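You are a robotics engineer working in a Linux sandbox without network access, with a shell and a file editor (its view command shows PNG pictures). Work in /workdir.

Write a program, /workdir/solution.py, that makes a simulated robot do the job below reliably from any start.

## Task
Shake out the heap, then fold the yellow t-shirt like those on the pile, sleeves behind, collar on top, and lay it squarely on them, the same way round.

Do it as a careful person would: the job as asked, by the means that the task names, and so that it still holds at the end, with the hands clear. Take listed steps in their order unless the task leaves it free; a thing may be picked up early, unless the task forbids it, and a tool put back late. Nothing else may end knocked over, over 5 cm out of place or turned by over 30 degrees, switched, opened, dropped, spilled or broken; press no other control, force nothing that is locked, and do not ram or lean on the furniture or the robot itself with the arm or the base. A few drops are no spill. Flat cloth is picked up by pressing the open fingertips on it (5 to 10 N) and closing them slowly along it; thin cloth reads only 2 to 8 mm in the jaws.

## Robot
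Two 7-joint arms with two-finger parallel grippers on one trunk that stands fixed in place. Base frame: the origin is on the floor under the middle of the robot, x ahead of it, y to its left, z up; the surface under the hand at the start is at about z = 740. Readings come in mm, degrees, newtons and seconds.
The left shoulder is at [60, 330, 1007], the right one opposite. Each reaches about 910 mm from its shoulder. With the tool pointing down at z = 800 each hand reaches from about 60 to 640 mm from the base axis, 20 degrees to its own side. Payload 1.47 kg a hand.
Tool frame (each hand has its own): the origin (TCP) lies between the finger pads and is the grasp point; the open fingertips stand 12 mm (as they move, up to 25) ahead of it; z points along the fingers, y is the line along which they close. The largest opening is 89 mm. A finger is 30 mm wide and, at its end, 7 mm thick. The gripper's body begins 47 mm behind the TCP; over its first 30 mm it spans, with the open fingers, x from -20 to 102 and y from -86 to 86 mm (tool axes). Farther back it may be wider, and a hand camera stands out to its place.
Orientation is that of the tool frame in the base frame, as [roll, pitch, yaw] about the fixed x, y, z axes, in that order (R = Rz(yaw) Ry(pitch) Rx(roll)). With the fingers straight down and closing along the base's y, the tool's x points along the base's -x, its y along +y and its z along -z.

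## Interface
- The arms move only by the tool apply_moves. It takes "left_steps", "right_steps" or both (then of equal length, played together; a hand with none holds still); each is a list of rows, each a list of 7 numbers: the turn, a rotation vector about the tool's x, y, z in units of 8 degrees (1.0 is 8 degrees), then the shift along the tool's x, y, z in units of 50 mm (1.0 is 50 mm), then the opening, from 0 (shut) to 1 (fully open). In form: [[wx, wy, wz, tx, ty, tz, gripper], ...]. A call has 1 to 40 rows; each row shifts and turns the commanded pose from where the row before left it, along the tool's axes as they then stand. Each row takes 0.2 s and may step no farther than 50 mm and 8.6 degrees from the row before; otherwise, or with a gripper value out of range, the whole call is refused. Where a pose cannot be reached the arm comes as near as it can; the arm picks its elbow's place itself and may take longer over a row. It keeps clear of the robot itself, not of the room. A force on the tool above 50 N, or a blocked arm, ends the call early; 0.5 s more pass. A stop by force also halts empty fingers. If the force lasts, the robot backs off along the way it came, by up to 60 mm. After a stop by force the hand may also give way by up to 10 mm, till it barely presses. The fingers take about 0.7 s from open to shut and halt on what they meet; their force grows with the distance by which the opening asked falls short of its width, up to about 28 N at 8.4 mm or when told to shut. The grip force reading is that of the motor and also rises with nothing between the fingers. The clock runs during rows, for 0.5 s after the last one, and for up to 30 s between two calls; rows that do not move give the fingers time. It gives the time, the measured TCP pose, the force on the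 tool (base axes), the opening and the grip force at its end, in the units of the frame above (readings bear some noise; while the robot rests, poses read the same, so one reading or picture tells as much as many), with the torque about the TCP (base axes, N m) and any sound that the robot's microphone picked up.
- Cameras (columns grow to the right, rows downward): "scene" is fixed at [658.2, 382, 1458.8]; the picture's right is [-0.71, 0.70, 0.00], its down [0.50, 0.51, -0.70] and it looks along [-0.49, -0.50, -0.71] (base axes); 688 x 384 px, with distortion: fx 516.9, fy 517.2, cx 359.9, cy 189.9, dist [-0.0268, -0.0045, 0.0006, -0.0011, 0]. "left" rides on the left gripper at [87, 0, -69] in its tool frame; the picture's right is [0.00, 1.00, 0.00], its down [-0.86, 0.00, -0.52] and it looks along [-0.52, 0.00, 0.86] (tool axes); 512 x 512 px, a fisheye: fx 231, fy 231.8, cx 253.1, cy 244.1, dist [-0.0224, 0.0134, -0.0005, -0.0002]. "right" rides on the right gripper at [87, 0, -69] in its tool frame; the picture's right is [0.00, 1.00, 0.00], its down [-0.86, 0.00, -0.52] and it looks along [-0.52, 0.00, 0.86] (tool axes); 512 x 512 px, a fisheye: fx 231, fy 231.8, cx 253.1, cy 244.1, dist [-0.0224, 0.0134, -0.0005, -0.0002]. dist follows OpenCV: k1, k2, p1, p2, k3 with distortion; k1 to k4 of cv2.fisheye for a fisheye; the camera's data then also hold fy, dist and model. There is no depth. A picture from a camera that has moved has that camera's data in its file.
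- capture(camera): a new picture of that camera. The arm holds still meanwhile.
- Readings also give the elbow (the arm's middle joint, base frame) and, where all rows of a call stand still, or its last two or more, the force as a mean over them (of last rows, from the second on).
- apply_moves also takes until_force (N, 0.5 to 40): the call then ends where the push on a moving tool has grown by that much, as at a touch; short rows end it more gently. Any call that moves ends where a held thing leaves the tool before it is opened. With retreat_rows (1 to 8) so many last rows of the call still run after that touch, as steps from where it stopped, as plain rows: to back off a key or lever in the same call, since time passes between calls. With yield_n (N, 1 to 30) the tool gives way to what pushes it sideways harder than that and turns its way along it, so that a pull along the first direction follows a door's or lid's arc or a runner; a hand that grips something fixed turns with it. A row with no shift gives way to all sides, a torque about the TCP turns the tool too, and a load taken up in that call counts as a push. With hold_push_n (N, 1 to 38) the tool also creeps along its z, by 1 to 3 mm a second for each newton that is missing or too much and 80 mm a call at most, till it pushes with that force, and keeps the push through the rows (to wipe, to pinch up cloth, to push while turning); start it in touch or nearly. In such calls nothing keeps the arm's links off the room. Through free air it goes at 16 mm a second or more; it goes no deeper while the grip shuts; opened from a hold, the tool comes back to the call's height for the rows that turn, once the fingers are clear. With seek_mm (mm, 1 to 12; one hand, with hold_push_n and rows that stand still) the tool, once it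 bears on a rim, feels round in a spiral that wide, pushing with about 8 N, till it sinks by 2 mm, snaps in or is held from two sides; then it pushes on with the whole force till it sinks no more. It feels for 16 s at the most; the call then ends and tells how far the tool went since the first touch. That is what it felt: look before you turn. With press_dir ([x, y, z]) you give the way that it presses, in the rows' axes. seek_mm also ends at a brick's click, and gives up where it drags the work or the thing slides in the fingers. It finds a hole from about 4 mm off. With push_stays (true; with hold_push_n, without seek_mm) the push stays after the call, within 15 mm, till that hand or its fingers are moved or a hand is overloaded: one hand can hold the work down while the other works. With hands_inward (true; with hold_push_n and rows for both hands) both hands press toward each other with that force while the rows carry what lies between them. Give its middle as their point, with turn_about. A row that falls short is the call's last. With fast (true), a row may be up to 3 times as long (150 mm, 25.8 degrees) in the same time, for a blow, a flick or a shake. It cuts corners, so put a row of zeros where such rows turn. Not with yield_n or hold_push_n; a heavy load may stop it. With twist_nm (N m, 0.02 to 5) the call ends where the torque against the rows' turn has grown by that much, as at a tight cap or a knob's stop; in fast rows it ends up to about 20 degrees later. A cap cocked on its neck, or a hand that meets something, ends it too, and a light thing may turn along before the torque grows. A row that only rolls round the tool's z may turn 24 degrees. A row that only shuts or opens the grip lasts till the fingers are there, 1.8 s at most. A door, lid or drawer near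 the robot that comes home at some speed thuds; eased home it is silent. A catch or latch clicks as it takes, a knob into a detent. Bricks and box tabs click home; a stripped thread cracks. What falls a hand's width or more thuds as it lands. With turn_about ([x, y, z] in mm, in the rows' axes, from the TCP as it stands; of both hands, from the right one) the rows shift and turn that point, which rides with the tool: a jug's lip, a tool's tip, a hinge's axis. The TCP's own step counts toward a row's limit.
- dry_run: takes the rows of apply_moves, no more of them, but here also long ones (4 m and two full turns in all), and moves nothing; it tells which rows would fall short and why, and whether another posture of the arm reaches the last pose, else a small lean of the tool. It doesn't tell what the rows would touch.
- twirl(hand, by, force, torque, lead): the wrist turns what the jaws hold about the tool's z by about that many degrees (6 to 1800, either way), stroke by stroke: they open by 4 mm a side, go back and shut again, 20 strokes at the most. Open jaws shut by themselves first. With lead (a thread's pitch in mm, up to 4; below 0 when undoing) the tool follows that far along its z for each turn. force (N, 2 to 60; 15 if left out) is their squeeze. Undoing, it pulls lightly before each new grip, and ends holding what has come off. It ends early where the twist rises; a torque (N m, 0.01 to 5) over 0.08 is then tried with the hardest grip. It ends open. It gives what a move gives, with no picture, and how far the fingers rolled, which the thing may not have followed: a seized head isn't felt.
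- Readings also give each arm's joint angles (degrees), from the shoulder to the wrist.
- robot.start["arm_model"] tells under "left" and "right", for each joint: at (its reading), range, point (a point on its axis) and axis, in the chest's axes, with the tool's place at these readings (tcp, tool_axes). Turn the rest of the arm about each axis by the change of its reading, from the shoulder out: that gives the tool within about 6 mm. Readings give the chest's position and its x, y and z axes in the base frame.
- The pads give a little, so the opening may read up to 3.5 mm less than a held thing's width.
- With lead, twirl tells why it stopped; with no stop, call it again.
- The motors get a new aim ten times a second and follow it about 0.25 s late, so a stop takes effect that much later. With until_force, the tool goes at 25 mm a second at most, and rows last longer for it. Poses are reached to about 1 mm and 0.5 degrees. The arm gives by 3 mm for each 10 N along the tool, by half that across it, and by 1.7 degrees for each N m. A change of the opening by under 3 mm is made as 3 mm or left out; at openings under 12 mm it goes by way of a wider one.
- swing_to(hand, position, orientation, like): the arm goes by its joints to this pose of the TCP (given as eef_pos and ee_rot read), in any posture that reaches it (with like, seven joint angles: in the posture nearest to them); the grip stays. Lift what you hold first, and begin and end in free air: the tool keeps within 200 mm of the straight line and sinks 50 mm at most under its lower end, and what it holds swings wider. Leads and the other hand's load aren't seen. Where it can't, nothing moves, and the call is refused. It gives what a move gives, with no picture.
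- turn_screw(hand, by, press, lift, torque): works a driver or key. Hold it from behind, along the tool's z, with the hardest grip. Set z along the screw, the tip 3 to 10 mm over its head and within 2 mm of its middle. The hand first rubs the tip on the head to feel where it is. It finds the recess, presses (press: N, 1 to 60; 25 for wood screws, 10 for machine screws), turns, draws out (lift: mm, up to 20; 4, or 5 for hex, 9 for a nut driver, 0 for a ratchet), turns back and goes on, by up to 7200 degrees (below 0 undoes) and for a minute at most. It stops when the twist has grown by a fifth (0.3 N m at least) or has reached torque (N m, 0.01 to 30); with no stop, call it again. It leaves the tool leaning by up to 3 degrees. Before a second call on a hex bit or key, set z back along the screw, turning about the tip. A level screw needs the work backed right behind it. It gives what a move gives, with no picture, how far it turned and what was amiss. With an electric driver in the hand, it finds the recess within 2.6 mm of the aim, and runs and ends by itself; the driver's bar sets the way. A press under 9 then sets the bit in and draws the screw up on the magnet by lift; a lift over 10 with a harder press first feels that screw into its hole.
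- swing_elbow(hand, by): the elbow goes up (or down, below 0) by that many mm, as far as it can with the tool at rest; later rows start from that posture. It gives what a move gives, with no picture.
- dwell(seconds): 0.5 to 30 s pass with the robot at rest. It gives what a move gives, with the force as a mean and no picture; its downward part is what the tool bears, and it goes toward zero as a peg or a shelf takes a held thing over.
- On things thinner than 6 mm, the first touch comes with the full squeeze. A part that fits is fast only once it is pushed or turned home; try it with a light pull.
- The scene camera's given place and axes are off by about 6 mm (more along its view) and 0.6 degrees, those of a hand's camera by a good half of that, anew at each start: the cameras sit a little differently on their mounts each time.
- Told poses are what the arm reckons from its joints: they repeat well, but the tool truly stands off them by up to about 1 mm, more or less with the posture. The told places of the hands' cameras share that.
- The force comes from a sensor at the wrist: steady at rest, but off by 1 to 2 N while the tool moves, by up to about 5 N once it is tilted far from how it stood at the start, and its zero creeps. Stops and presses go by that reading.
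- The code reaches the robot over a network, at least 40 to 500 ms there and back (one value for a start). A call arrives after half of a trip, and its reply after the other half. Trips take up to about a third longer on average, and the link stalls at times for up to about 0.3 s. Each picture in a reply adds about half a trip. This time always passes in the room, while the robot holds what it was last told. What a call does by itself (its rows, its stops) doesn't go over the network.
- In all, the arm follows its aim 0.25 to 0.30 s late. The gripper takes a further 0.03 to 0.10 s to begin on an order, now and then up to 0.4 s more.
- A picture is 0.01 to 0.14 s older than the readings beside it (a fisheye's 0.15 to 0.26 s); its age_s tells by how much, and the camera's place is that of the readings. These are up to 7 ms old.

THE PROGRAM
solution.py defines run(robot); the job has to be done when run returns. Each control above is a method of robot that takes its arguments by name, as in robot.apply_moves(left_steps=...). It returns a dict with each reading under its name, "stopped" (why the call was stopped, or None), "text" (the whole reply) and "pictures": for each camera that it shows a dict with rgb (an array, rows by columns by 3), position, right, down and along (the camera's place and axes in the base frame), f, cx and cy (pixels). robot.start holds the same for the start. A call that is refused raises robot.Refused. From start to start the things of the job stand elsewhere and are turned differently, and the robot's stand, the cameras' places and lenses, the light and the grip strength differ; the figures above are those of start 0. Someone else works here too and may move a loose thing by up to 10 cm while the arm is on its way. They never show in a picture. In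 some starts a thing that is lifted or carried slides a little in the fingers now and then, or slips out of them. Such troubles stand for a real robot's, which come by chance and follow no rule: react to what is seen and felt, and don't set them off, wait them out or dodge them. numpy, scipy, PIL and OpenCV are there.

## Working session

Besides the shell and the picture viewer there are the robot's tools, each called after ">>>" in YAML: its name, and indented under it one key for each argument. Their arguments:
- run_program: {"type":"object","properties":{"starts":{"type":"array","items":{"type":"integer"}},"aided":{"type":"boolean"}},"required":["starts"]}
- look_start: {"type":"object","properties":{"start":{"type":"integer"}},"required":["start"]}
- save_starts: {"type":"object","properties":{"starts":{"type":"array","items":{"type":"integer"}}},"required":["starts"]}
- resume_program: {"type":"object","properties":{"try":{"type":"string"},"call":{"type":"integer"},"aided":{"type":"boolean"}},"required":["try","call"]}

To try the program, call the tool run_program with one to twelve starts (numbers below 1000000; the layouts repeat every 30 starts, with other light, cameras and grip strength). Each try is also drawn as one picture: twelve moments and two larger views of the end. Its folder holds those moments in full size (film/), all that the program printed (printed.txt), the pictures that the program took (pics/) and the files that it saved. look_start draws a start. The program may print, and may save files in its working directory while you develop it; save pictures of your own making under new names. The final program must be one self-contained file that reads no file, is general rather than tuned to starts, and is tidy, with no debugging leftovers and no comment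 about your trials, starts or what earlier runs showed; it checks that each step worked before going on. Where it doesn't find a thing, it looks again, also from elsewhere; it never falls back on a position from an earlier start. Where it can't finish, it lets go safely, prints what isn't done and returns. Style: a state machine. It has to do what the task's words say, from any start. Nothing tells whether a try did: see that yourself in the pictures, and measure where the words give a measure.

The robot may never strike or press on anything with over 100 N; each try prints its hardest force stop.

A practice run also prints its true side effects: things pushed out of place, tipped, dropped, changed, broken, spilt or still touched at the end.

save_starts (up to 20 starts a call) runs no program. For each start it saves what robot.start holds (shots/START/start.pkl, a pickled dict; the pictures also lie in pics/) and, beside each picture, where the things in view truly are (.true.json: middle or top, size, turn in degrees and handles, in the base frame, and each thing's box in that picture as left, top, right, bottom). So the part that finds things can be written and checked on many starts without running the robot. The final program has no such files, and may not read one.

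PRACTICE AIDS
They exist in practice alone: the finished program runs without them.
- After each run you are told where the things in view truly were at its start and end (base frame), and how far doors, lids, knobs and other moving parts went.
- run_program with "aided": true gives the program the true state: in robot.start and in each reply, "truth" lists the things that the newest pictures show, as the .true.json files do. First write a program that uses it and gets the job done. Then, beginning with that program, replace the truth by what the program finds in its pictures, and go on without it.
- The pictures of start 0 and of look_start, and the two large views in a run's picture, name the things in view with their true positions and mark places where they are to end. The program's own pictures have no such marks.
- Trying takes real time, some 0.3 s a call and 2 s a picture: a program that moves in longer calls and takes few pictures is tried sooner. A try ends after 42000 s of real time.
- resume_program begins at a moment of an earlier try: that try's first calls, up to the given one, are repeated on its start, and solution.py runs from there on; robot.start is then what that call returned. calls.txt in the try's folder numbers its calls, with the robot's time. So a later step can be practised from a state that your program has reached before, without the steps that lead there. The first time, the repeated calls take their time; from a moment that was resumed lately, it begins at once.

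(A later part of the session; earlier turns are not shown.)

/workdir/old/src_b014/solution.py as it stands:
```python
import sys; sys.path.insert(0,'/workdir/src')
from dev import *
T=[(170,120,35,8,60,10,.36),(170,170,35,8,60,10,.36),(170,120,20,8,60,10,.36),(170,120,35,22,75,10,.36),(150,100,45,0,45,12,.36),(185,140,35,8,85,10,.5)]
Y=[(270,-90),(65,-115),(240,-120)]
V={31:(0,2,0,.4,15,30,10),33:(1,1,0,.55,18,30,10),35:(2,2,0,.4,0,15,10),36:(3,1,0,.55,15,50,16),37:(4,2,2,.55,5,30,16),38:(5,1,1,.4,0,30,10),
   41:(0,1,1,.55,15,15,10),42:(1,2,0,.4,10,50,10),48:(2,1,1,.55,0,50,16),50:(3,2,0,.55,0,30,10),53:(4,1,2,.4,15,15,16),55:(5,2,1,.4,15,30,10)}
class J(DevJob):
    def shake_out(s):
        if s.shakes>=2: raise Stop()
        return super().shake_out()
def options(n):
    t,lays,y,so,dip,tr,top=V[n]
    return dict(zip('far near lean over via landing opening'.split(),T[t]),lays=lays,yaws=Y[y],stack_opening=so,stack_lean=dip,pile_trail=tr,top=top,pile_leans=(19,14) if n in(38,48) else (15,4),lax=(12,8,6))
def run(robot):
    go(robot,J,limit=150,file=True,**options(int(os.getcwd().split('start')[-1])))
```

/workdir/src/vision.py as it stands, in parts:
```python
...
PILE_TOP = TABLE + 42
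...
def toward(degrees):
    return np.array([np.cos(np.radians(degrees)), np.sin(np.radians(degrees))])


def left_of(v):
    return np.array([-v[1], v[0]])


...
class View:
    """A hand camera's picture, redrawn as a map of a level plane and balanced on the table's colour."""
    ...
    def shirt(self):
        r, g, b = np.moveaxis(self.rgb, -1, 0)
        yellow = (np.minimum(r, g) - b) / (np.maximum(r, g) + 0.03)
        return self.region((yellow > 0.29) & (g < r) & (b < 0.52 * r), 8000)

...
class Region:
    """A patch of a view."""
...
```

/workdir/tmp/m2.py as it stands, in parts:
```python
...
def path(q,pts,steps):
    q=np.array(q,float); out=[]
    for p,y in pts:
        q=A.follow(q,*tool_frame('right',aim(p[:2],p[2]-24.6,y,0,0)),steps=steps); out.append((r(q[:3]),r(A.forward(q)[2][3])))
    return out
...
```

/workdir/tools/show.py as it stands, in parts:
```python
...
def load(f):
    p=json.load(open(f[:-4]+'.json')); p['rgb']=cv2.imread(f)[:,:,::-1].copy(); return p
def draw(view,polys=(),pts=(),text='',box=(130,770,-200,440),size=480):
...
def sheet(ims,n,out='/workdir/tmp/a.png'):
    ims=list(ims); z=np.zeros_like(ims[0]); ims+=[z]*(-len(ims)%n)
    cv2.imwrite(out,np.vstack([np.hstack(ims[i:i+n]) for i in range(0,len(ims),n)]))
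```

View /workdir/runs/022_start134/film.png

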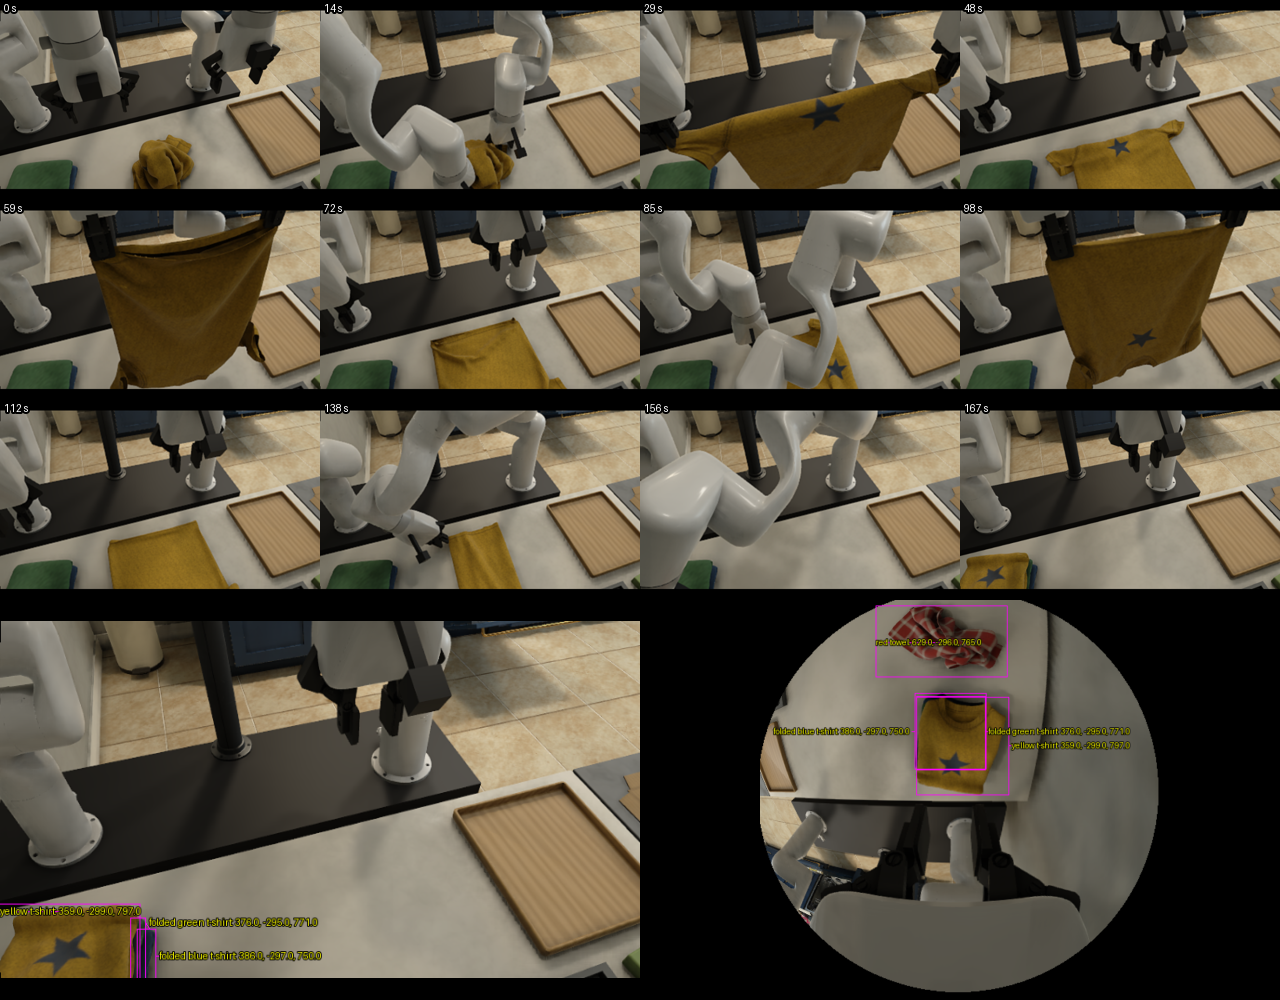

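>>> run_program:
  starts: [136,137,138,139,140,141,142,143,144,145,146,147]

```text
start 136: the program ran to its end; ended at 189 s after 75 calls; force stops 0; side effects: none; picture: runs/023_start136/film.png
truly, at the start (base frame, mm): yellow t-shirt middle [390.0, 58.0, 772.0], its own corners (two of the hem, then the upper outer ends) [[469.0, 63.0, 741.0], [397.0, 54.0, 741.0], [341.0, 156.0, 741.0], [445.0, -19.0, 741.0]], the middle of its top edge [306.0, 80.0, 745.0], 21% lying open; red towel middle [630.0, -296.0, 765.0], its own corners [[577.0, -316.0, 744.0], [630.0, -410.0, 743.0], [625.0, -278.0, 816.0], [676.0, -128.0, 741.0]], 20% lying open; folded green t-shirt middle [395.0, -367.0, 771.0], turned -81.0 degrees; stone caddy middle [624.0, 357.0, 751.0], turned -90.0 degrees; folded blue t-shirt middle [407.0, -355.0, 750.0], turned -83.0 degrees; bamboo tray middle [373.0, 487.0, 751.0], turned -90.0 degrees; green soap bar middle [578.0, 497.0, 754.0], turned -82.0 degrees
truly, at the end (base frame, mm): yellow t-shirt middle [378.0, -370.0, 796.0], its own corners (two of the hem, then the upper outer ends) [[438.0, -296.0, 792.0], [450.0, -426.0, 797.0], [443.0, -349.0, 803.0], [435.0, -393.0, 791.0]], the middle of its top edge [497.0, -347.0, 783.0], 29% lying open; folded green t-shirt middle [392.0, -367.0, 771.0], turned -80.0 degrees; folded blue t-shirt middle [403.0, -356.0, 750.0], turned -83.0 degrees; red towel middle [630.0, -296.0, 764.0], its own corners [[577.0, -316.0, 744.0], [630.0, -410.0, 743.0], [639.0, -285.0, 825.0], [677.0, -128.0, 741.0]], 20% lying open
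The shirt lies folded on the pile.

start 137: the program ran to its end; ended at 180 s after 75 calls; force stops 0; side effects: none; picture: runs/023_start137/film.png
truly, at the start (base frame, mm): yellow t-shirt middle [390.0, 58.0, 772.0], its own corners (two of the hem, then the upper outer ends) [[469.0, 63.0, 741.0], [397.0, 54.0, 741.0], [341.0, 156.0, 741.0], [445.0, -19.0, 741.0]], the middle of its top edge [306.0, 80.0, 745.0], 21% lying open; stone caddy middle [624.0, 357.0, 751.0], turned -90.0 degrees; bamboo tray middle [373.0, 487.0, 751.0], turned -90.0 degrees; green soap bar middle [578.0, 497.0, 754.0], turned -82.0 degrees; wooden pot brush middle [663.0, 492.0, 774.0], turned -90.0 degrees; folded green t-shirt middle [371.0, -333.0, 771.0], turned -69.0 degrees; sink stopper middle [583.0, 587.0, 757.0], turned -90.0 degrees; steel pourer middle [728.0, 437.0, 761.0], turned -90.0 degrees; amber soap bottle middle [668.0, 577.0, 787.0], turned -90.0 degrees; folded blue t-shirt middle [379.0, -325.0, 750.0], turned -71.0 degrees; red towel middle [630.0, -296.0, 765.0], its own corners [[577.0, -316.0, 744.0], [630.0, -410.0, 743.0], [625.0, -278.0, 816.0], [676.0, -128.0, 741.0]], 20% lying open
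truly, at the end (base frame, mm): yellow t-shirt middle [357.0, -341.0, 798.0], its own corners (two of the hem, then the upper outer ends) [[413.0, -317.0, 790.0], [430.0, -355.0, 796.0], [388.0, -279.0, 808.0], [424.0, -349.0, 796.0]], the middle of its top edge [472.0, -312.0, 783.0], 28% lying open; folded green t-shirt middle [368.0, -334.0, 771.0], turned -69.0 degrees; folded blue t-shirt middle [376.0, -326.0, 750.0], turned -71.0 degrees; red towel middle [630.0, -296.0, 765.0], its own corners [[577.0, -316.0, 744.0], [630.0, -410.0, 743.0], [625.0, -278.0, 816.0], [676.0, -128.0, 741.0]], 20% lying open
The shirt lies folded on the pile.

start 138: the program ran to its end; ended at 152 s after 65 calls; force stops 0; side effects: none; picture: runs/023_start138/film.png
truly, at the start (base frame, mm): yellow t-shirt middle [396.0, 76.0, 772.0], its own corners (two of the hem, then the upper outer ends) [[317.0, 72.0, 741.0], [389.0, 80.0, 741.0], [445.0, -22.0, 741.0], [341.0, 153.0, 741.0]], the middle of its top edge [480.0, 54.0, 745.0], 21% lying open; stone caddy middle [625.0, 357.0, 751.0], turned -90.0 degrees; bamboo tray middle [373.0, 487.0, 751.0], turned -90.0 degrees; green soap bar middle [578.0, 497.0, 754.0], turned -82.0 degrees; wooden pot brush middle [663.0, 492.0, 774.0], turned -90.0 degrees; steel pourer middle [728.0, 437.0, 761.0], turned -90.0 degrees; sink stopper middle [583.0, 587.0, 757.0], turned -90.0 degrees; folded green t-shirt middle [359.0, -386.0, 771.0], turned -89.0 degrees; amber soap bottle middle [668.0, 577.0, 787.0], turned -90.0 degrees
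truly, at the end (base frame, mm): yellow t-shirt middle [339.0, -387.0, 796.0], its own corners (two of the hem, then the upper outer ends) [[406.0, -363.0, 786.0], [397.0, -430.0, 799.0], [396.0, -343.0, 800.0], [382.0, -416.0, 801.0]], the middle of its top edge [454.0, -379.0, 783.0], 28% lying open; folded green t-shirt middle [356.0, -386.0, 771.0], turned -89.0 degrees; folded blue t-shirt middle [366.0, -382.0, 750.0], turned -92.0 degrees; red towel middle [629.0, -296.0, 765.0], its own corners [[577.0, -316.0, 744.0], [630.0, -410.0, 743.0], [625.0, -278.0, 816.0], [676.0, -129.0, 741.0]], 20% lying open
The shirt lies folded on the pile.

start 139: the program ran to its end; ended at 155 s after 65 calls; force stops 0; side effects: none; picture: runs/023_start139/film.png
truly, at the start (base frame, mm): yellow t-shirt middle [396.0, 76.0, 772.0], its own corners (two of the hem, then the upper outer ends) [[317.0, 72.0, 741.0], [389.0, 80.0, 741.0], [445.0, -22.0, 741.0], [341.0, 153.0, 741.0]], the middle of its top edge [480.0, 54.0, 745.0], 21% lying open; folded green t-shirt middle [371.0, -354.0, 771.0], turned -107.0 degrees; red towel middle [629.0, -296.0, 765.0], its own corners [[577.0, -316.0, 744.0], [630.0, -410.0, 743.0], [625.0, -278.0, 816.0], [676.0, -129.0, 741.0]], 20% lying open; folded blue t-shirt middle [381.0, -352.0, 750.0], turned -110.0 degrees; bamboo tray middle [373.0, 487.0, 751.0], turned -90.0 degrees; stone caddy middle [625.0, 357.0, 751.0], turned -90.0 degrees
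truly, at the end (base frame, mm): yellow t-shirt middle [350.0, -349.0, 796.0], its own corners (two of the hem, then the upper outer ends) [[418.0, -333.0, 789.0], [366.0, -429.0, 797.0], [417.0, -357.0, 805.0], [397.0, -374.0, 783.0]], the middle of its top edge [466.0, -383.0, 783.0], 31% lying open; folded green t-shirt middle [368.0, -353.0, 771.0], turned -108.0 degrees; folded blue t-shirt middle [378.0, -352.0, 750.0], turned -110.0 degrees; red towel middle [629.0, -296.0, 765.0], its own corners [[577.0, -316.0, 744.0], [630.0, -410.0, 743.0], [625.0, -278.0, 816.0], [676.0, -129.0, 741.0]], 20% lying open
The shirt lies folded on the pile.

start 140: the program ran to its end; ended at 158 s after 65 calls; force stops 0; side effects: none; picture: runs/023_start140/film.png
truly, at the start (base frame, mm): yellow t-shirt middle [396.0, 76.0, 772.0], its own corners (two of the hem, then the upper outer ends) [[317.0, 72.0, 741.0], [389.0, 80.0, 741.0], [445.0, -22.0, 741.0], [341.0, 153.0, 741.0]], the middle of its top edge [480.0, 54.0, 745.0], 21% lying open; bamboo tray middle [373.0, 487.0, 751.0], turned -90.0 degrees; stone caddy middle [624.0, 357.0, 751.0], turned -90.0 degrees; green soap bar middle [578.0, 497.0, 754.0], turned -82.0 degrees; folded green t-shirt middle [351.0, -287.0, 771.0], turned -98.0 degrees; wooden pot brush middle [663.0, 492.0, 774.0], turned -90.0 degrees; folded blue t-shirt middle [361.0, -290.0, 750.0], turned -101.0 degrees; sink stopper middle [583.0, 587.0, 757.0], turned -90.0 degrees; steel pourer middle [728.0, 437.0, 761.0], turned -90.0 degrees; amber soap bottle middle [668.0, 577.0, 787.0], turned -90.0 degrees
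truly, at the end (base frame, mm): yellow t-shirt middle [337.0, -289.0, 797.0], its own corners (two of the hem, then the upper outer ends) [[399.0, -288.0, 785.0], [375.0, -330.0, 793.0], [405.0, -254.0, 798.0], [384.0, -317.0, 784.0]], the middle of its top edge [452.0, -312.0, 783.0], 27% lying open; folded green t-shirt middle [349.0, -287.0, 771.0], turned -98.0 degrees; folded blue t-shirt middle [359.0, -290.0, 750.0], turned -101.0 degrees; red towel middle [630.0, -296.0, 764.0], its own corners [[577.0, -316.0, 744.0], [630.0, -410.0, 743.0], [639.0, -284.0, 825.0], [677.0, -128.0, 741.0]], 20% lying open
The shirt lies folded on the pile.

start 141: the program ran to its end; ended at 179 s after 75 calls; force stops 0; side effects: none; picture: runs/023_start141/film.png
truly, at the start (base frame, mm): yellow t-shirt middle [390.0, 58.0, 772.0], its own corners (two of the hem, then the upper outer ends) [[469.0, 63.0, 741.0], [397.0, 54.0, 741.0], [341.0, 156.0, 741.0], [445.0, -19.0, 741.0]], the middle of its top edge [306.0, 80.0, 745.0], 21% lying open; folded green t-shirt middle [393.0, -357.0, 771.0], turned -68.0 degrees; red towel middle [630.0, -296.0, 765.0], its own corners [[577.0, -316.0, 744.0], [630.0, -410.0, 743.0], [625.0, -278.0, 816.0], [676.0, -128.0, 741.0]], 20% lying open; folded blue t-shirt middle [401.0, -349.0, 750.0], turned -71.0 degrees; bamboo tray middle [373.0, 487.0, 751.0], turned -90.0 degrees; stone caddy middle [624.0, 357.0, 751.0], turned -90.0 degrees
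truly, at the end (base frame, mm): yellow t-shirt middle [373.0, -364.0, 796.0], its own corners (two of the hem, then the upper outer ends) [[418.0, -312.0, 793.0], [450.0, -376.0, 795.0], [405.0, -306.0, 808.0], [441.0, -360.0, 794.0]], the middle of its top edge [487.0, -318.0, 783.0], 29% lying open; folded green t-shirt middle [390.0, -358.0, 771.0], turned -68.0 degrees; folded blue t-shirt middle [398.0, -350.0, 750.0], turned -71.0 degrees; red towel middle [630.0, -296.0, 764.0], its own corners [[577.0, -316.0, 744.0], [630.0, -410.0, 743.0], [639.0, -286.0, 825.0], [677.0, -128.0, 741.0]], 20% lying open
The shirt lies folded on the pile.

start 142: the program ran to its end; ended at 155 s after 66 calls; force stops 0; side effects: none; picture: runs/023_start142/film.png
truly, at the start (base frame, mm): yellow t-shirt middle [396.0, 76.0, 772.0], its own corners (two of the hem, then the upper outer ends) [[317.0, 72.0, 741.0], [389.0, 80.0, 741.0], [445.0, -22.0, 741.0], [341.0, 153.0, 741.0]], the middle of its top edge [480.0, 54.0, 745.0], 21% lying open; stone caddy middle [624.0, 357.0, 751.0], turned -90.0 degrees; bamboo tray middle [373.0, 487.0, 751.0], turned -90.0 degrees; folded green t-shirt middle [385.0, -344.0, 771.0], turned -67.0 degrees; folded blue t-shirt middle [393.0, -337.0, 750.0], turned -70.0 degrees
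truly, at the end (base frame, mm): yellow t-shirt middle [369.0, -348.0, 796.0], its own corners (two of the hem, then the upper outer ends) [[410.0, -317.0, 793.0], [442.0, -347.0, 788.0], [415.0, -282.0, 799.0], [436.0, -355.0, 791.0]], the middle of its top edge [482.0, -306.0, 783.0], 29% lying open; folded green t-shirt middle [382.0, -345.0, 771.0], turned -67.0 degrees; folded blue t-shirt middle [390.0, -337.0, 750.0], turned -70.0 degrees; red towel middle [630.0, -296.0, 764.0], its own corners [[577.0, -316.0, 744.0], [630.0, -410.0, 743.0], [639.0, -285.0, 825.0], [677.0, -128.0, 741.0]], 20% lying open
The shirt lies folded on the pile.

start 143: the program ran to its end; ended at 166 s after 65 calls; force stops 0; side effects: none; picture: runs/023_start143/film.png
truly, at the start (base frame, mm): yellow t-shirt middle [396.0, 76.0, 772.0], its own corners (two of the hem, then the upper outer ends) [[317.0, 72.0, 741.0], [389.0, 80.0, 741.0], [445.0, -22.0, 741.0], [341.0, 153.0, 741.0]], the middle of its top edge [480.0, 54.0, 745.0], 21% lying open; folded green t-shirt middle [384.0, -231.0, 771.0], turned -86.0 degrees; bamboo tray middle [373.0, 487.0, 751.0], turned -90.0 degrees; folded blue t-shirt middle [396.0, -224.0, 750.0], turned -88.0 degrees; stone caddy middle [625.0, 357.0, 751.0], turned -90.0 degrees; green soap bar middle [578.0, 497.0, 754.0], turned -82.0 degrees
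truly, at the end (base frame, mm): yellow t-shirt middle [366.0, -231.0, 798.0], its own corners (two of the hem, then the upper outer ends) [[440.0, -199.0, 788.0], [399.0, -283.0, 800.0], [432.0, -200.0, 801.0], [405.0, -253.0, 790.0]], the middle of its top edge [490.0, -226.0, 783.0], 29% lying open; folded green t-shirt middle [380.0, -231.0, 771.0], turned -86.0 degrees; folded blue t-shirt middle [393.0, -224.0, 750.0], turned -88.0 degrees; red towel middle [629.0, -296.0, 765.0], its own corners [[577.0, -316.0, 744.0], [630.0, -410.0, 743.0], [625.0, -278.0, 816.0], [676.0, -129.0, 741.0]], 20% lying open
truly, parts that move: brown starter box lid flap turns from 90 (shut) to 0 (open) degrees: 0 at the start, 0 to 0 on the way, 0 at the end
The shirt lies folded on the pile.

start 144: the program ran to its end; ended at 161 s after 68 calls; force stops 0; side effects: none; picture: runs/023_start144/film.png
truly, at the start (base frame, mm): yellow t-shirt middle [396.0, 76.0, 772.0], its own corners (two of the hem, then the upper outer ends) [[317.0, 72.0, 741.0], [389.0, 80.0, 741.0], [445.0, -22.0, 741.0], [341.0, 153.0, 741.0]], the middle of its top edge [480.0, 54.0, 745.0], 21% lying open; folded green t-shirt middle [398.0, -311.0, 771.0], turned -108.0 degrees; folded blue t-shirt middle [407.0, -309.0, 750.0], turned -110.0 degrees; stone caddy middle [625.0, 357.0, 751.0], turned -90.0 degrees; bamboo tray middle [373.0, 487.0, 751.0], turned -90.0 degrees; red towel middle [629.0, -296.0, 765.0], its own corners [[577.0, -316.0, 744.0], [630.0, -410.0, 743.0], [625.0, -278.0, 816.0], [676.0, -129.0, 741.0]], 20% lying open
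truly, at the end (base frame, mm): yellow t-shirt middle [382.0, -307.0, 796.0], its own corners (two of the hem, then the upper outer ends) [[451.0, -276.0, 787.0], [432.0, -368.0, 792.0], [448.0, -310.0, 804.0], [429.0, -330.0, 783.0]], the middle of its top edge [497.0, -342.0, 783.0], 30% lying open; folded green t-shirt middle [395.0, -310.0, 771.0], turned -108.0 degrees; folded blue t-shirt middle [405.0, -308.0, 750.0], turned -110.0 degrees; red towel middle [630.0, -296.0, 764.0], its own corners [[577.0, -316.0, 744.0], [630.0, -410.0, 743.0], [638.0, -287.0, 824.0], [676.0, -129.0, 741.0]], 20% lying open
The shirt lies folded on the pile.

start 145: the program ran to its end; ended at 158 s after 66 calls; force stops 0; side effects: none; picture: runs/023_start145/film.png
truly, at the start (base frame, mm): yellow t-shirt middle [396.0, 76.0, 772.0], its own corners (two of the hem, then the upper outer ends) [[317.0, 72.0, 741.0], [389.0, 80.0, 741.0], [445.0, -22.0, 741.0], [341.0, 153.0, 741.0]], the middle of its top edge [480.0, 54.0, 745.0], 21% lying open; folded green t-shirt middle [393.0, -301.0, 771.0], turned -58.0 degrees; folded blue t-shirt middle [398.0, -295.0, 750.0], turned -61.0 degrees; red towel middle [630.0, -296.0, 765.0], its own corners [[577.0, -316.0, 744.0], [630.0, -410.0, 743.0], [625.0, -278.0, 816.0], [676.0, -128.0, 741.0]], 20% lying open; stone caddy middle [624.0, 357.0, 751.0], turned -90.0 degrees; bamboo tray middle [373.0, 487.0, 751.0], turned -90.0 degrees
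truly, at the end (base frame, mm): yellow t-shirt middle [380.0, -298.0, 799.0], its own corners (two of the hem, then the upper outer ends) [[422.0, -227.0, 788.0], [436.0, -314.0, 784.0], [452.0, -259.0, 783.0], [438.0, -299.0, 783.0]], the middle of its top edge [485.0, -235.0, 782.0], 29% lying open; folded green t-shirt middle [391.0, -301.0, 771.0], turned -58.0 degrees; folded blue t-shirt middle [396.0, -296.0, 750.0], turned -61.0 degrees; red towel middle [630.0, -296.0, 764.0], its own corners [[577.0, -316.0, 744.0], [630.0, -410.0, 743.0], [638.0, -284.0, 825.0], [677.0, -128.0, 741.0]], 20% lying open
truly, parts that move: brown starter box lid flap turns from 90 (shut) to 0 (open) degrees: 0 at the start, 0 to 0 on the way, 0 at the end
The shirt lies folded on the pile.

start 146: the program ran to its end; ended at 191 s after 75 calls; force stops 0; side effects: none; picture: runs/023_start146/film.png
truly, at the start (base frame, mm): yellow t-shirt middle [390.0, 58.0, 772.0], its own corners (two of the hem, then the upper outer ends) [[469.0, 63.0, 741.0], [397.0, 54.0, 741.0], [341.0, 156.0, 741.0], [445.0, -19.0, 741.0]], the middle of its top edge [306.0, 80.0, 745.0], 21% lying open; folded green t-shirt middle [364.0, -285.0, 771.0], turned -112.0 degrees; stone caddy middle [624.0, 357.0, 751.0], turned -90.0 degrees; bamboo tray middle [373.0, 487.0, 751.0], turned -90.0 degrees; folded blue t-shirt middle [373.0, -281.0, 750.0], turned -115.0 degrees; green soap bar middle [578.0, 497.0, 754.0], turned -82.0 degrees; wooden pot brush middle [663.0, 492.0, 774.0], turned -90.0 degrees; red towel middle [630.0, -296.0, 765.0], its own corners [[577.0, -316.0, 744.0], [630.0, -410.0, 743.0], [625.0, -278.0, 816.0], [676.0, -128.0, 741.0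]], 20% lying open; sink stopper middle [583.0, 587.0, 757.0], turned -90.0 degrees; steel pourer middle [728.0, 437.0, 761.0], turned -90.0 degrees; amber soap bottle middle [668.0, 577.0, 787.0], turned -90.0 degrees
truly, at the end (base frame, mm): yellow t-shirt middle [339.0, -280.0, 796.0], its own corners (two of the hem, then the upper outer ends) [[422.0, -258.0, 783.0], [354.0, -363.0, 798.0], [417.0, -282.0, 797.0], [380.0, -323.0, 786.0]], the middle of its top edge [451.0, -325.0, 783.0], 31% lying open; folded green t-shirt middle [359.0, -285.0, 771.0], turned -112.0 degrees; folded blue t-shirt middle [368.0, -281.0, 750.0], turned -115.0 degrees; red towel middle [630.0, -296.0, 765.0], its own corners [[577.0, -316.0, 744.0], [630.0, -410.0, 743.0], [625.0, -278.0, 816.0], [676.0, -128.0, 741.0]], 20% lying open
truly, parts that move: brown starter box lid flap turns from 90 (shut) to 0 (open) degrees: 0 at the start, 0 to 0 on the way, 0 at the end
The shirt lies folded on the pile.

start 147: the program ran to its end; ended at 168 s after 68 calls; force stops 0; side effects: none; picture: runs/023_start147/film.png
truly, at the start (base frame, mm): yellow t-shirt middle [396.0, 76.0, 772.0], its own corners (two of the hem, then the upper outer ends) [[317.0, 72.0, 741.0], [389.0, 80.0, 741.0], [445.0, -22.0, 741.0], [341.0, 153.0, 741.0]], the middle of its top edge [480.0, 54.0, 745.0], 21% lying open; stone caddy middle [624.0, 357.0, 751.0], turned -90.0 degrees; folded green t-shirt middle [343.0, -223.0, 771.0], turned -101.0 degrees; wooden pot brush middle [663.0, 492.0, 774.0], turned -90.0 degrees; folded blue t-shirt middle [353.0, -225.0, 750.0], turned -104.0 degrees; green soap bar middle [578.0, 497.0, 754.0], turned -82.0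 degrees; steel pourer middle [728.0, 437.0, 761.0], turned -90.0 degrees; red towel middle [630.0, -296.0, 765.0], its own corners [[577.0, -316.0, 744.0], [630.0, -410.0, 743.0], [625.0, -278.0, 816.0], [676.0, -128.0, 741.0]], 20% lying open; amber soap bottle middle [668.0, 577.0, 787.0], turned -90.0 degrees; caddy leaflet middle [877.0, 437.0, 873.0], turned -90.0 degrees; bamboo tray middle [373.0, 487.0, 751.0], turned -90.0 degrees; sink stopper middle [583.0, 587.0, 757.0], turned -90.0 degrees
truly, at the end (base frame, mm): yellow t-shirt middle [327.0, -220.0, 795.0], its own corners (two of the hem, then the upper outer ends) [[379.0, -204.0, 784.0], [373.0, -292.0, 788.0], [398.0, -194.0, 797.0], [375.0, -251.0, 783.0]], the middle of its top edge [452.0, -240.0, 782.0], 31% lying open; folded green t-shirt middle [338.0, -223.0, 771.0], turned -101.0 degrees; folded blue t-shirt middle [348.0, -224.0, 750.0], turned -104.0 degrees; red towel middle [630.0, -296.0, 765.0], its own corners [[577.0, -316.0, 744.0], [630.0, -410.0, 743.0], [625.0, -278.0, 816.0], [676.0, -128.0, 741.0]], 20% lying open
truly, parts that move: brown starter box lid flap turns from 90 (shut) to 0 (open) degrees: 0 at the start, 0 to 0 on the way, 0 at the end
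The shirt lies folded on the pile.
```

```bash
cd /workdir && cmp solution.py old/solution_v3.py && cat > tmp/truth023.txt <<'E'
136 392 -367 -80 497 -347
137 368 -334 -69 472 -312
138 356 -386 -89 454 -379
139 368 -353 -108 466 -383
140 349 -287 -98 452 -312
141 390 -358 -68 487 -318
142 382 -345 -67 482 -306
143 380 -231 -86 490 -226
144 395 -310 -108 497 -342
145 391 -301 -58 485 -235
146 359 -285 -112 451 -325
147 338 -223 -101 452 -240
E
python tmp/u1.py 023 tmp/truth023.txt; for d in runs/022_start* runs/023_start*; do echo "${d#runs/}: moves $(grep -c apply_moves $d/calls.txt) swings $(grep -c swing_to $d/calls.txt) pics $(grep -c capture $d/calls.txt) | $(cat $d/printed.txt | tr '\n' '|')"; done
```

```text
136 strip 187 | along -116..123 side -96..94 size [240. 191.] beyond [2 2 9 0] fill 0.86 turn 2 neck [107.   1.]
137 strip 181 | along -112..117 side -99..84 size [230. 185.] beyond [ -2   5   3 -10] fill 0.87 turn -0 neck [105. -17.]
138 strip 184 | along -115..117 side -97..83 size [233. 181.] beyond [  1   3   3 -11] fill 0.89 turn 1 neck [98.  5.]
139 strip 192 | along -126..118 side -105..98 size [245. 204.] beyond [12 11  4  4] fill 0.84 turn 5 neck [102.   2.]
140 strip 169 | along -113..119 side -88..85 size [234. 174.] beyond [-1 -6  5 -9] fill 0.87 turn 0 neck [105. -10.]
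141 strip 181 | along -118..115 side -87..91 size [234. 179.] beyond [ 4 -7  1 -3] fill 0.90 turn 1 neck [105.   1.]
142 strip 180 | along -112..121 side -93..98 size [234. 192.] beyond [-2 -1  7  4] fill 0.88 turn 2 neck [107.  -3.]
143 strip 184 | along -110..122 side -94..91 size [233. 185.] beyond [-4  0  8 -3] fill 0.90 turn 2 neck [110.  -3.]
144 strip 186 | along -113..121 side -98..93 size [235. 192.] beyond [-1  4  7 -1] fill 0.89 turn 1 neck [107.   1.]
145 strip 184 | along -107..124 side -91..91 size [232. 183.] beyond [-7 -3 10 -3] fill 0.90 turn 1 neck [115.   6.]
146 strip 201 | along -132..118 side -99..99 size [251. 198.] beyond [18  5  4  5] fill 0.88 turn 0 neck [100.  -3.]
147 strip 187 | along -122..134 side -97..103 size [257. 201.] beyond [ 8  3 20  9] fill 0.85 turn 3 neck [115.   5.]
022_start124: moves 51 swings 10 pics 14 | The shirt lies folded on the pile.|
022_start125: moves 45 swings 7 pics 13 | The shirt lies folded on the pile.|
022_start126: moves 45 swings 7 pics 13 | The shirt lies folded on the pile.|
022_start127: moves 45 swings 8 pics 13 | The shirt lies folded on the pile.|
022_start128: moves 45 swings 7 pics 13 | The shirt lies folded on the pile.|
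022_start129: moves 51 swings 9 pics 14 | The shirt lies folded on the pile.|
022_start130: moves 51 swings 9 pics 14 | The shirt lies folded on the pile.|
022_start131: moves 45 swings 7 pics 13 | The shirt lies folded on the pile.|
022_start132: moves 45 swings 8 pics 13 | The shirt lies folded on the pile.|
022_start133: moves 51 swings 10 pics 14 | The shirt lies folded on the pile.|
022_start134: moves 51 swings 9 pics 14 | The shirt lies folded on the pile.|
022_start135: moves 51 swings 9 pics 14 | The shirt lies folded on the pile.|
023_start136: moves 51 swings 10 pics 14 | The shirt lies folded on the pile.|
023_start137: moves 51 swings 10 pics 14 | The shirt lies folded on the pile.|
023_start138: moves 45 swings 7 pics 13 | The shirt lies folded on the pile.|
023_start139: moves 45 swings 7 pics 13 | The shirt lies folded on the pile.|
023_start140: moves 45 swings 7 pics 13 | The shirt lies folded on the pile.|
023_start141: moves 51 swings 10 pics 14 | The shirt lies folded on the pile.|
023_start142: moves 45 swings 8 pics 13 | The shirt lies folded on the pile.|
023_start143: moves 45 swings 7 pics 13 | The shirt lies folded on the pile.|
023_start144: moves 47 swings 8 pics 13 | The shirt lies folded on the pile.|
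023_start145: moves 45 swings 8 pics 13 | The shirt lies folded on the pile.|
023_start146: moves 51 swings 10 pics 14 | The shirt lies folded on the pile.|
023_start147: moves 47 swings 8 pics 13 | The shirt lies folded on the pile.|
```

View /workdir/tmp/v.png

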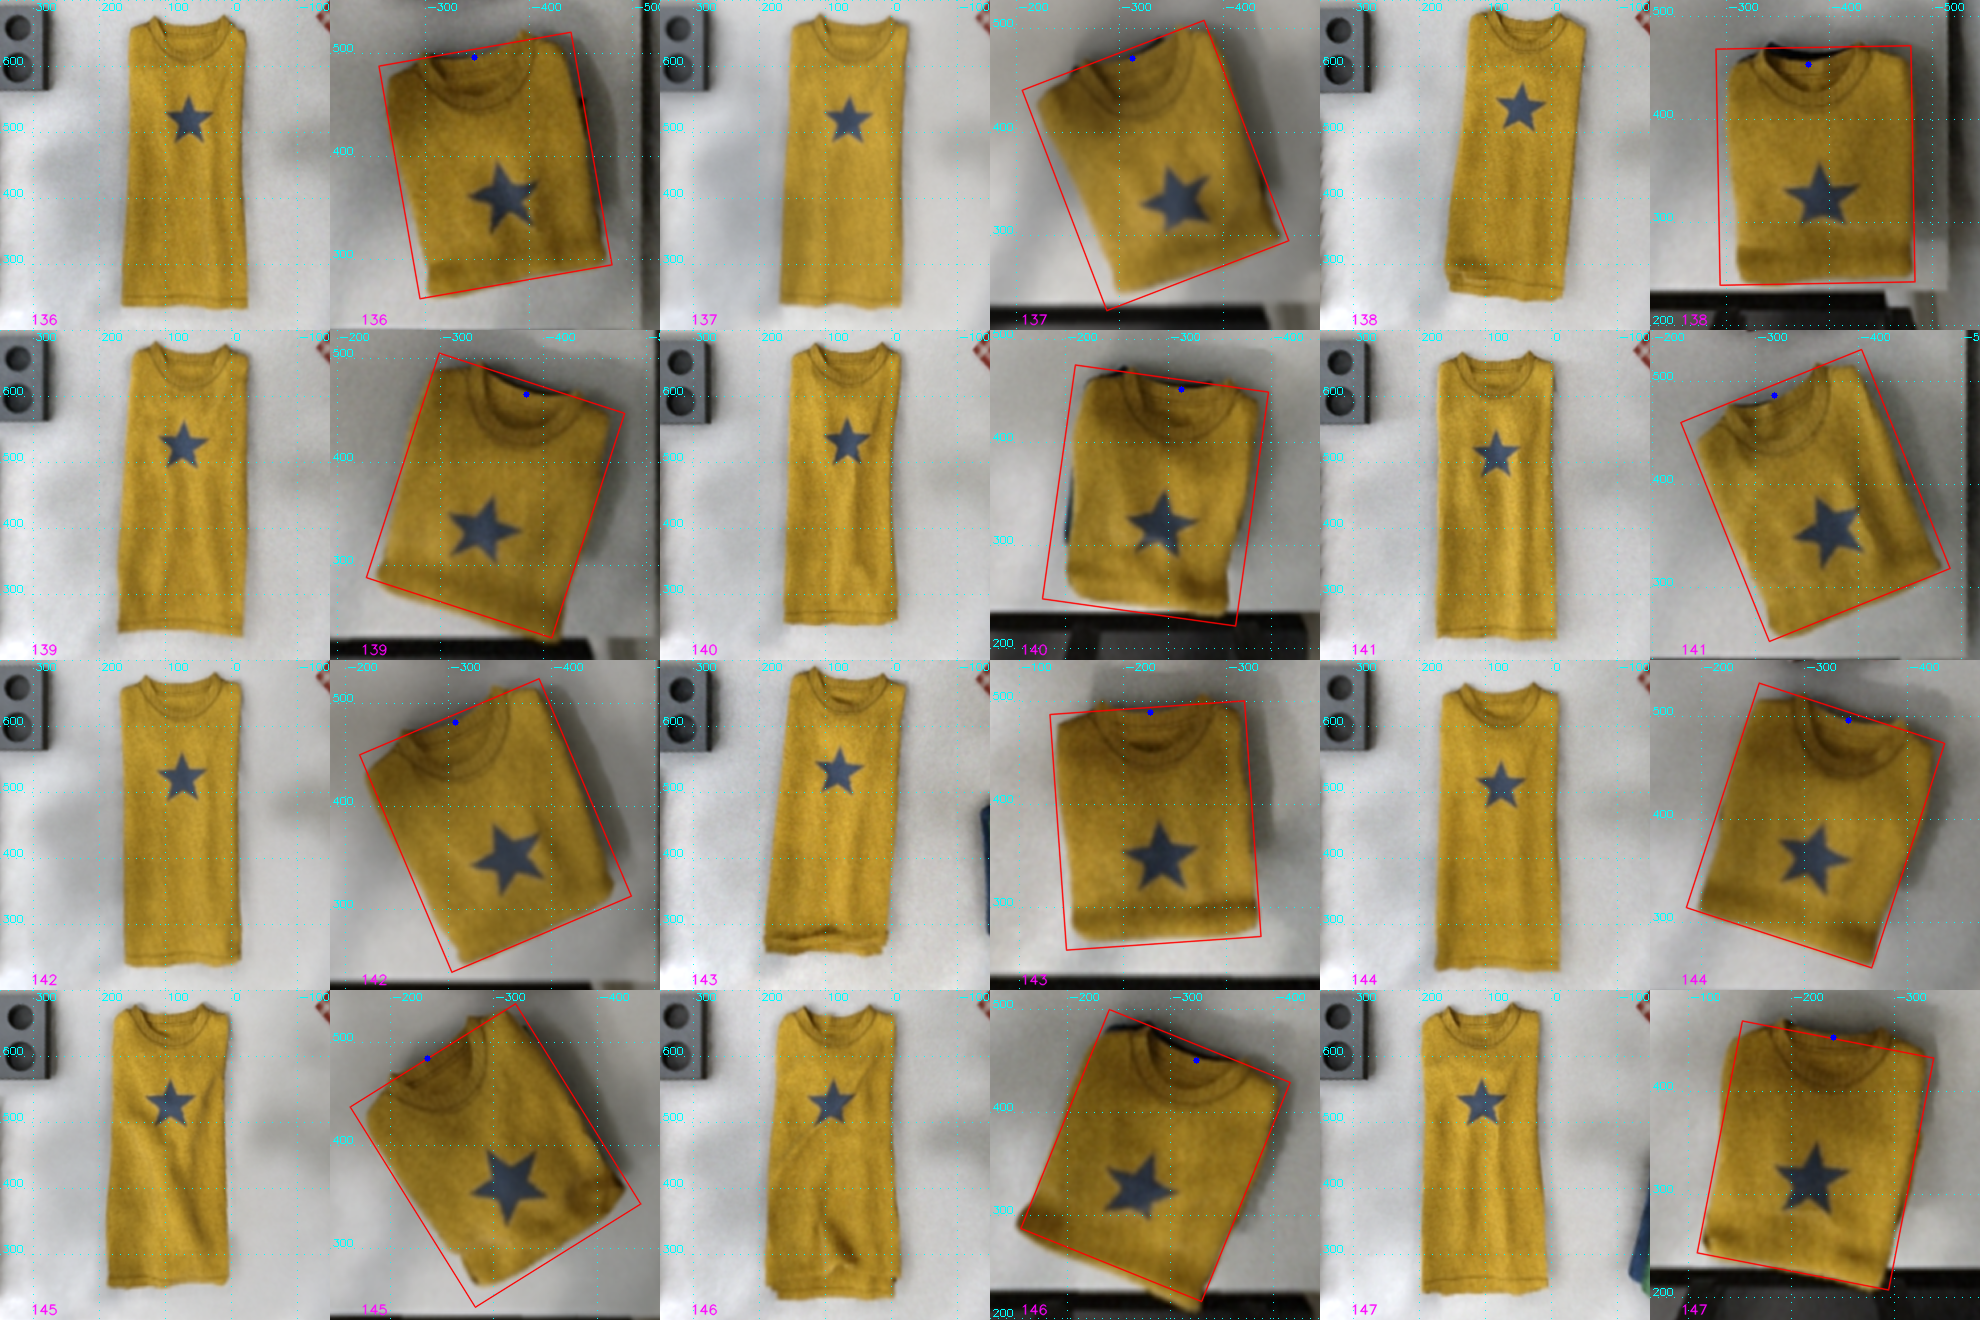

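```bash
cd /workdir && cat > tmp/u3.py <<'E'
"""end states, edge taken at half of the local yellow level (unaffected by what lies behind the blur)"""
import sys; sys.path.insert(0,'/workdir/tools')
from pics import *
ims=[]
for b in sys.argv[1].split(','):
  for l in open(f'/workdir/tmp/truth{b}.txt'):
    n,gx,gy,yaw,nx,ny=map(int,l.split()); run=f'/workdir/runs/{b}_start{n}'
    F=[x for x in sorted(glob.glob(run+'/pics/*.png')) if '/000_' not in x]; P=[load(f) for f in F]; cam=[f[:-4].split('_')[-1] for f in F]
    k=[i for i,p in enumerate(P) if cam[i]=='left' and p['right'][1]*P[1]['right'][1]<0][0]
    c=[View(P[i]).shirt().centre for i in (k-1,k,k+1)]; E=c[2]-(c[0]+c[1])/2
    L=lambda p:dict(p,position=np.array(p['position'])-np.r_[E,0])
    v=View(L(P[-1]),PILE_TOP+25); y=v.shirt(); a=toward(yaw+90); A=np.array([a,left_of(a)]); g=np.array([gx,gy])
    ch=v.rgb[...,0]-v.rgb[...,2]; inner=(y.distance.values<-8)&(ch>0.1)
    level=ndimage.gaussian_filter(ch*inner,6)/(ndimage.gaussian_filter(inner*1.0,6)+1e-6)
    m=ndimage.binary_fill_holes(((ch>level/2)&(y.distance.values<6))|(y.distance.values<-14)); lab=ndimage.label(m)[0]; h=Region(v,lab==1+np.argmax(np.bincount(lab.ravel())[1:]))
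    out=[]
    for R in (y,h):
        e=(R.edge-g)@A.T; lo,hi=e.min(0)-1,e.max(0)+1
        out.append('size-pile %s beyond %s'%((hi-lo-(229,189)).round().astype(int),np.r_[-lo-(114.5,94.5),hi-(114.5,94.5)].round().astype(int)))
    print(n,'mask:',out[0],'| half level:',out[1])
    if n in eval(sys.argv[2]):
        ims.append(cv2.resize(np.ascontiguousarray(draw(v,[(g+np.array([(1,1),(1,-1),(-1,-1),(-1,1)])*(114.5,94.5)@A,(255,0,0)),(y.edge,(0,255,255)),(h.edge,(0,0,255))],[],text=str(n),box=(gx-170,gx+170,gy-170,gy+170),size=640)),(640,640)))
sheet(ims,3,'/workdir/tmp/v.png')
E
python tmp/u3.py 022,023 "(139,146,147)"
```

```text
124 mask: size-pile [ 3 10] beyond [-4 11  7  0] | half level: size-pile [ 7 10] beyond [-2  8  9  2]
125 mask: size-pile [20 -2] beyond [11 -4  8  2] | half level: size-pile [13  0] beyond [ 5 -4  8  4]
126 mask: size-pile [ 3 -7] beyond [-6 -9  9  2] | half level: size-pile [ 6 -6] beyond [-4 -9  9  3]
127 mask: size-pile [21 16] beyond [13  5  7 11] | half level: size-pile [14 16] beyond [ 7  4  7 12]
128 mask: size-pile [20  5] beyond [10  9 11 -4] | half level: size-pile [12  4] beyond [ 2  8 11 -4]
129 mask: size-pile [ 2 -9] beyond [-8 -6 10 -3] | half level: size-pile [ 6 -8] beyond [-6 -7 11 -1]
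130 mask: size-pile [ 9 -7] beyond [-1  2 10 -9] | half level: size-pile [11 -6] beyond [ 1  1 10 -7]
131 mask: size-pile [ 8 -3] beyond [-5 -1 13 -2] | half level: size-pile [10 -4] beyond [-4 -3 14 -1]
132 mask: size-pile [5 4] beyond [-7  4 13  0] | half level: size-pile [7 5] beyond [-5  4 13  1]
133 mask: size-pile [13 12] beyond [ 1  4 12  8] | half level: size-pile [14 14] beyond [ 2  5 11  9]
134 mask: size-pile [-4 -5] beyond [ -6  12   2 -17] | half level: size-pile [ 0 -5] beyond [ -3  11   4 -16]
135 mask: size-pile [ 6 14] beyond [-1 10  7  4] | half level: size-pile [ 8 15] beyond [1 9 7 6]
136 mask: size-pile [13  4] beyond [ 3  3 10  1] | half level: size-pile [14 -1] beyond [ 4 -3 10  2]
137 mask: size-pile [ 3 -2] beyond [-1  6  4 -9] | half level: size-pile [ 7 -1] beyond [ 1  5  6 -6]
138 mask: size-pile [ 6 -6] beyond [  2   4   4 -10] | half level: size-pile [ 5 -5] beyond [ 2  3  3 -8]
139 mask: size-pile [18 17] beyond [13 12  5  5] | half level: size-pile [15 14] beyond [8 7 6 6]
140 mask: size-pile [  7 -13] beyond [ 0 -5  6 -8] | half level: size-pile [  2 -13] beyond [-4 -6  7 -6]
141 mask: size-pile [ 7 -8] beyond [ 5 -6  2 -2] | half level: size-pile [ 8 -7] beyond [ 6 -7  2  0]
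142 mask: size-pile [7 5] beyond [-1  0  8  5] | half level: size-pile [11  5] beyond [ 0 -2 11  7]
143 mask: size-pile [ 6 -2] beyond [-3  1  9 -2] | half level: size-pile [ 8 -2] beyond [-1 -1 10 -1]
144 mask: size-pile [8 5] beyond [0 5 8 0] | half level: size-pile [10  6] beyond [2 4 8 2]
145 mask: size-pile [ 5 -4] beyond [-6 -2 11 -2] | half level: size-pile [ 8 -4] beyond [-5 -3 12 -1]
146 mask: size-pile [24 11] beyond [19  6  5  6] | half level: size-pile [18 11] beyond [14  5  4  6]
147 mask: size-pile [30 14] beyond [ 9  4 21 10] | half level: size-pile [23 15] beyond [ 5  3 19 11]
```

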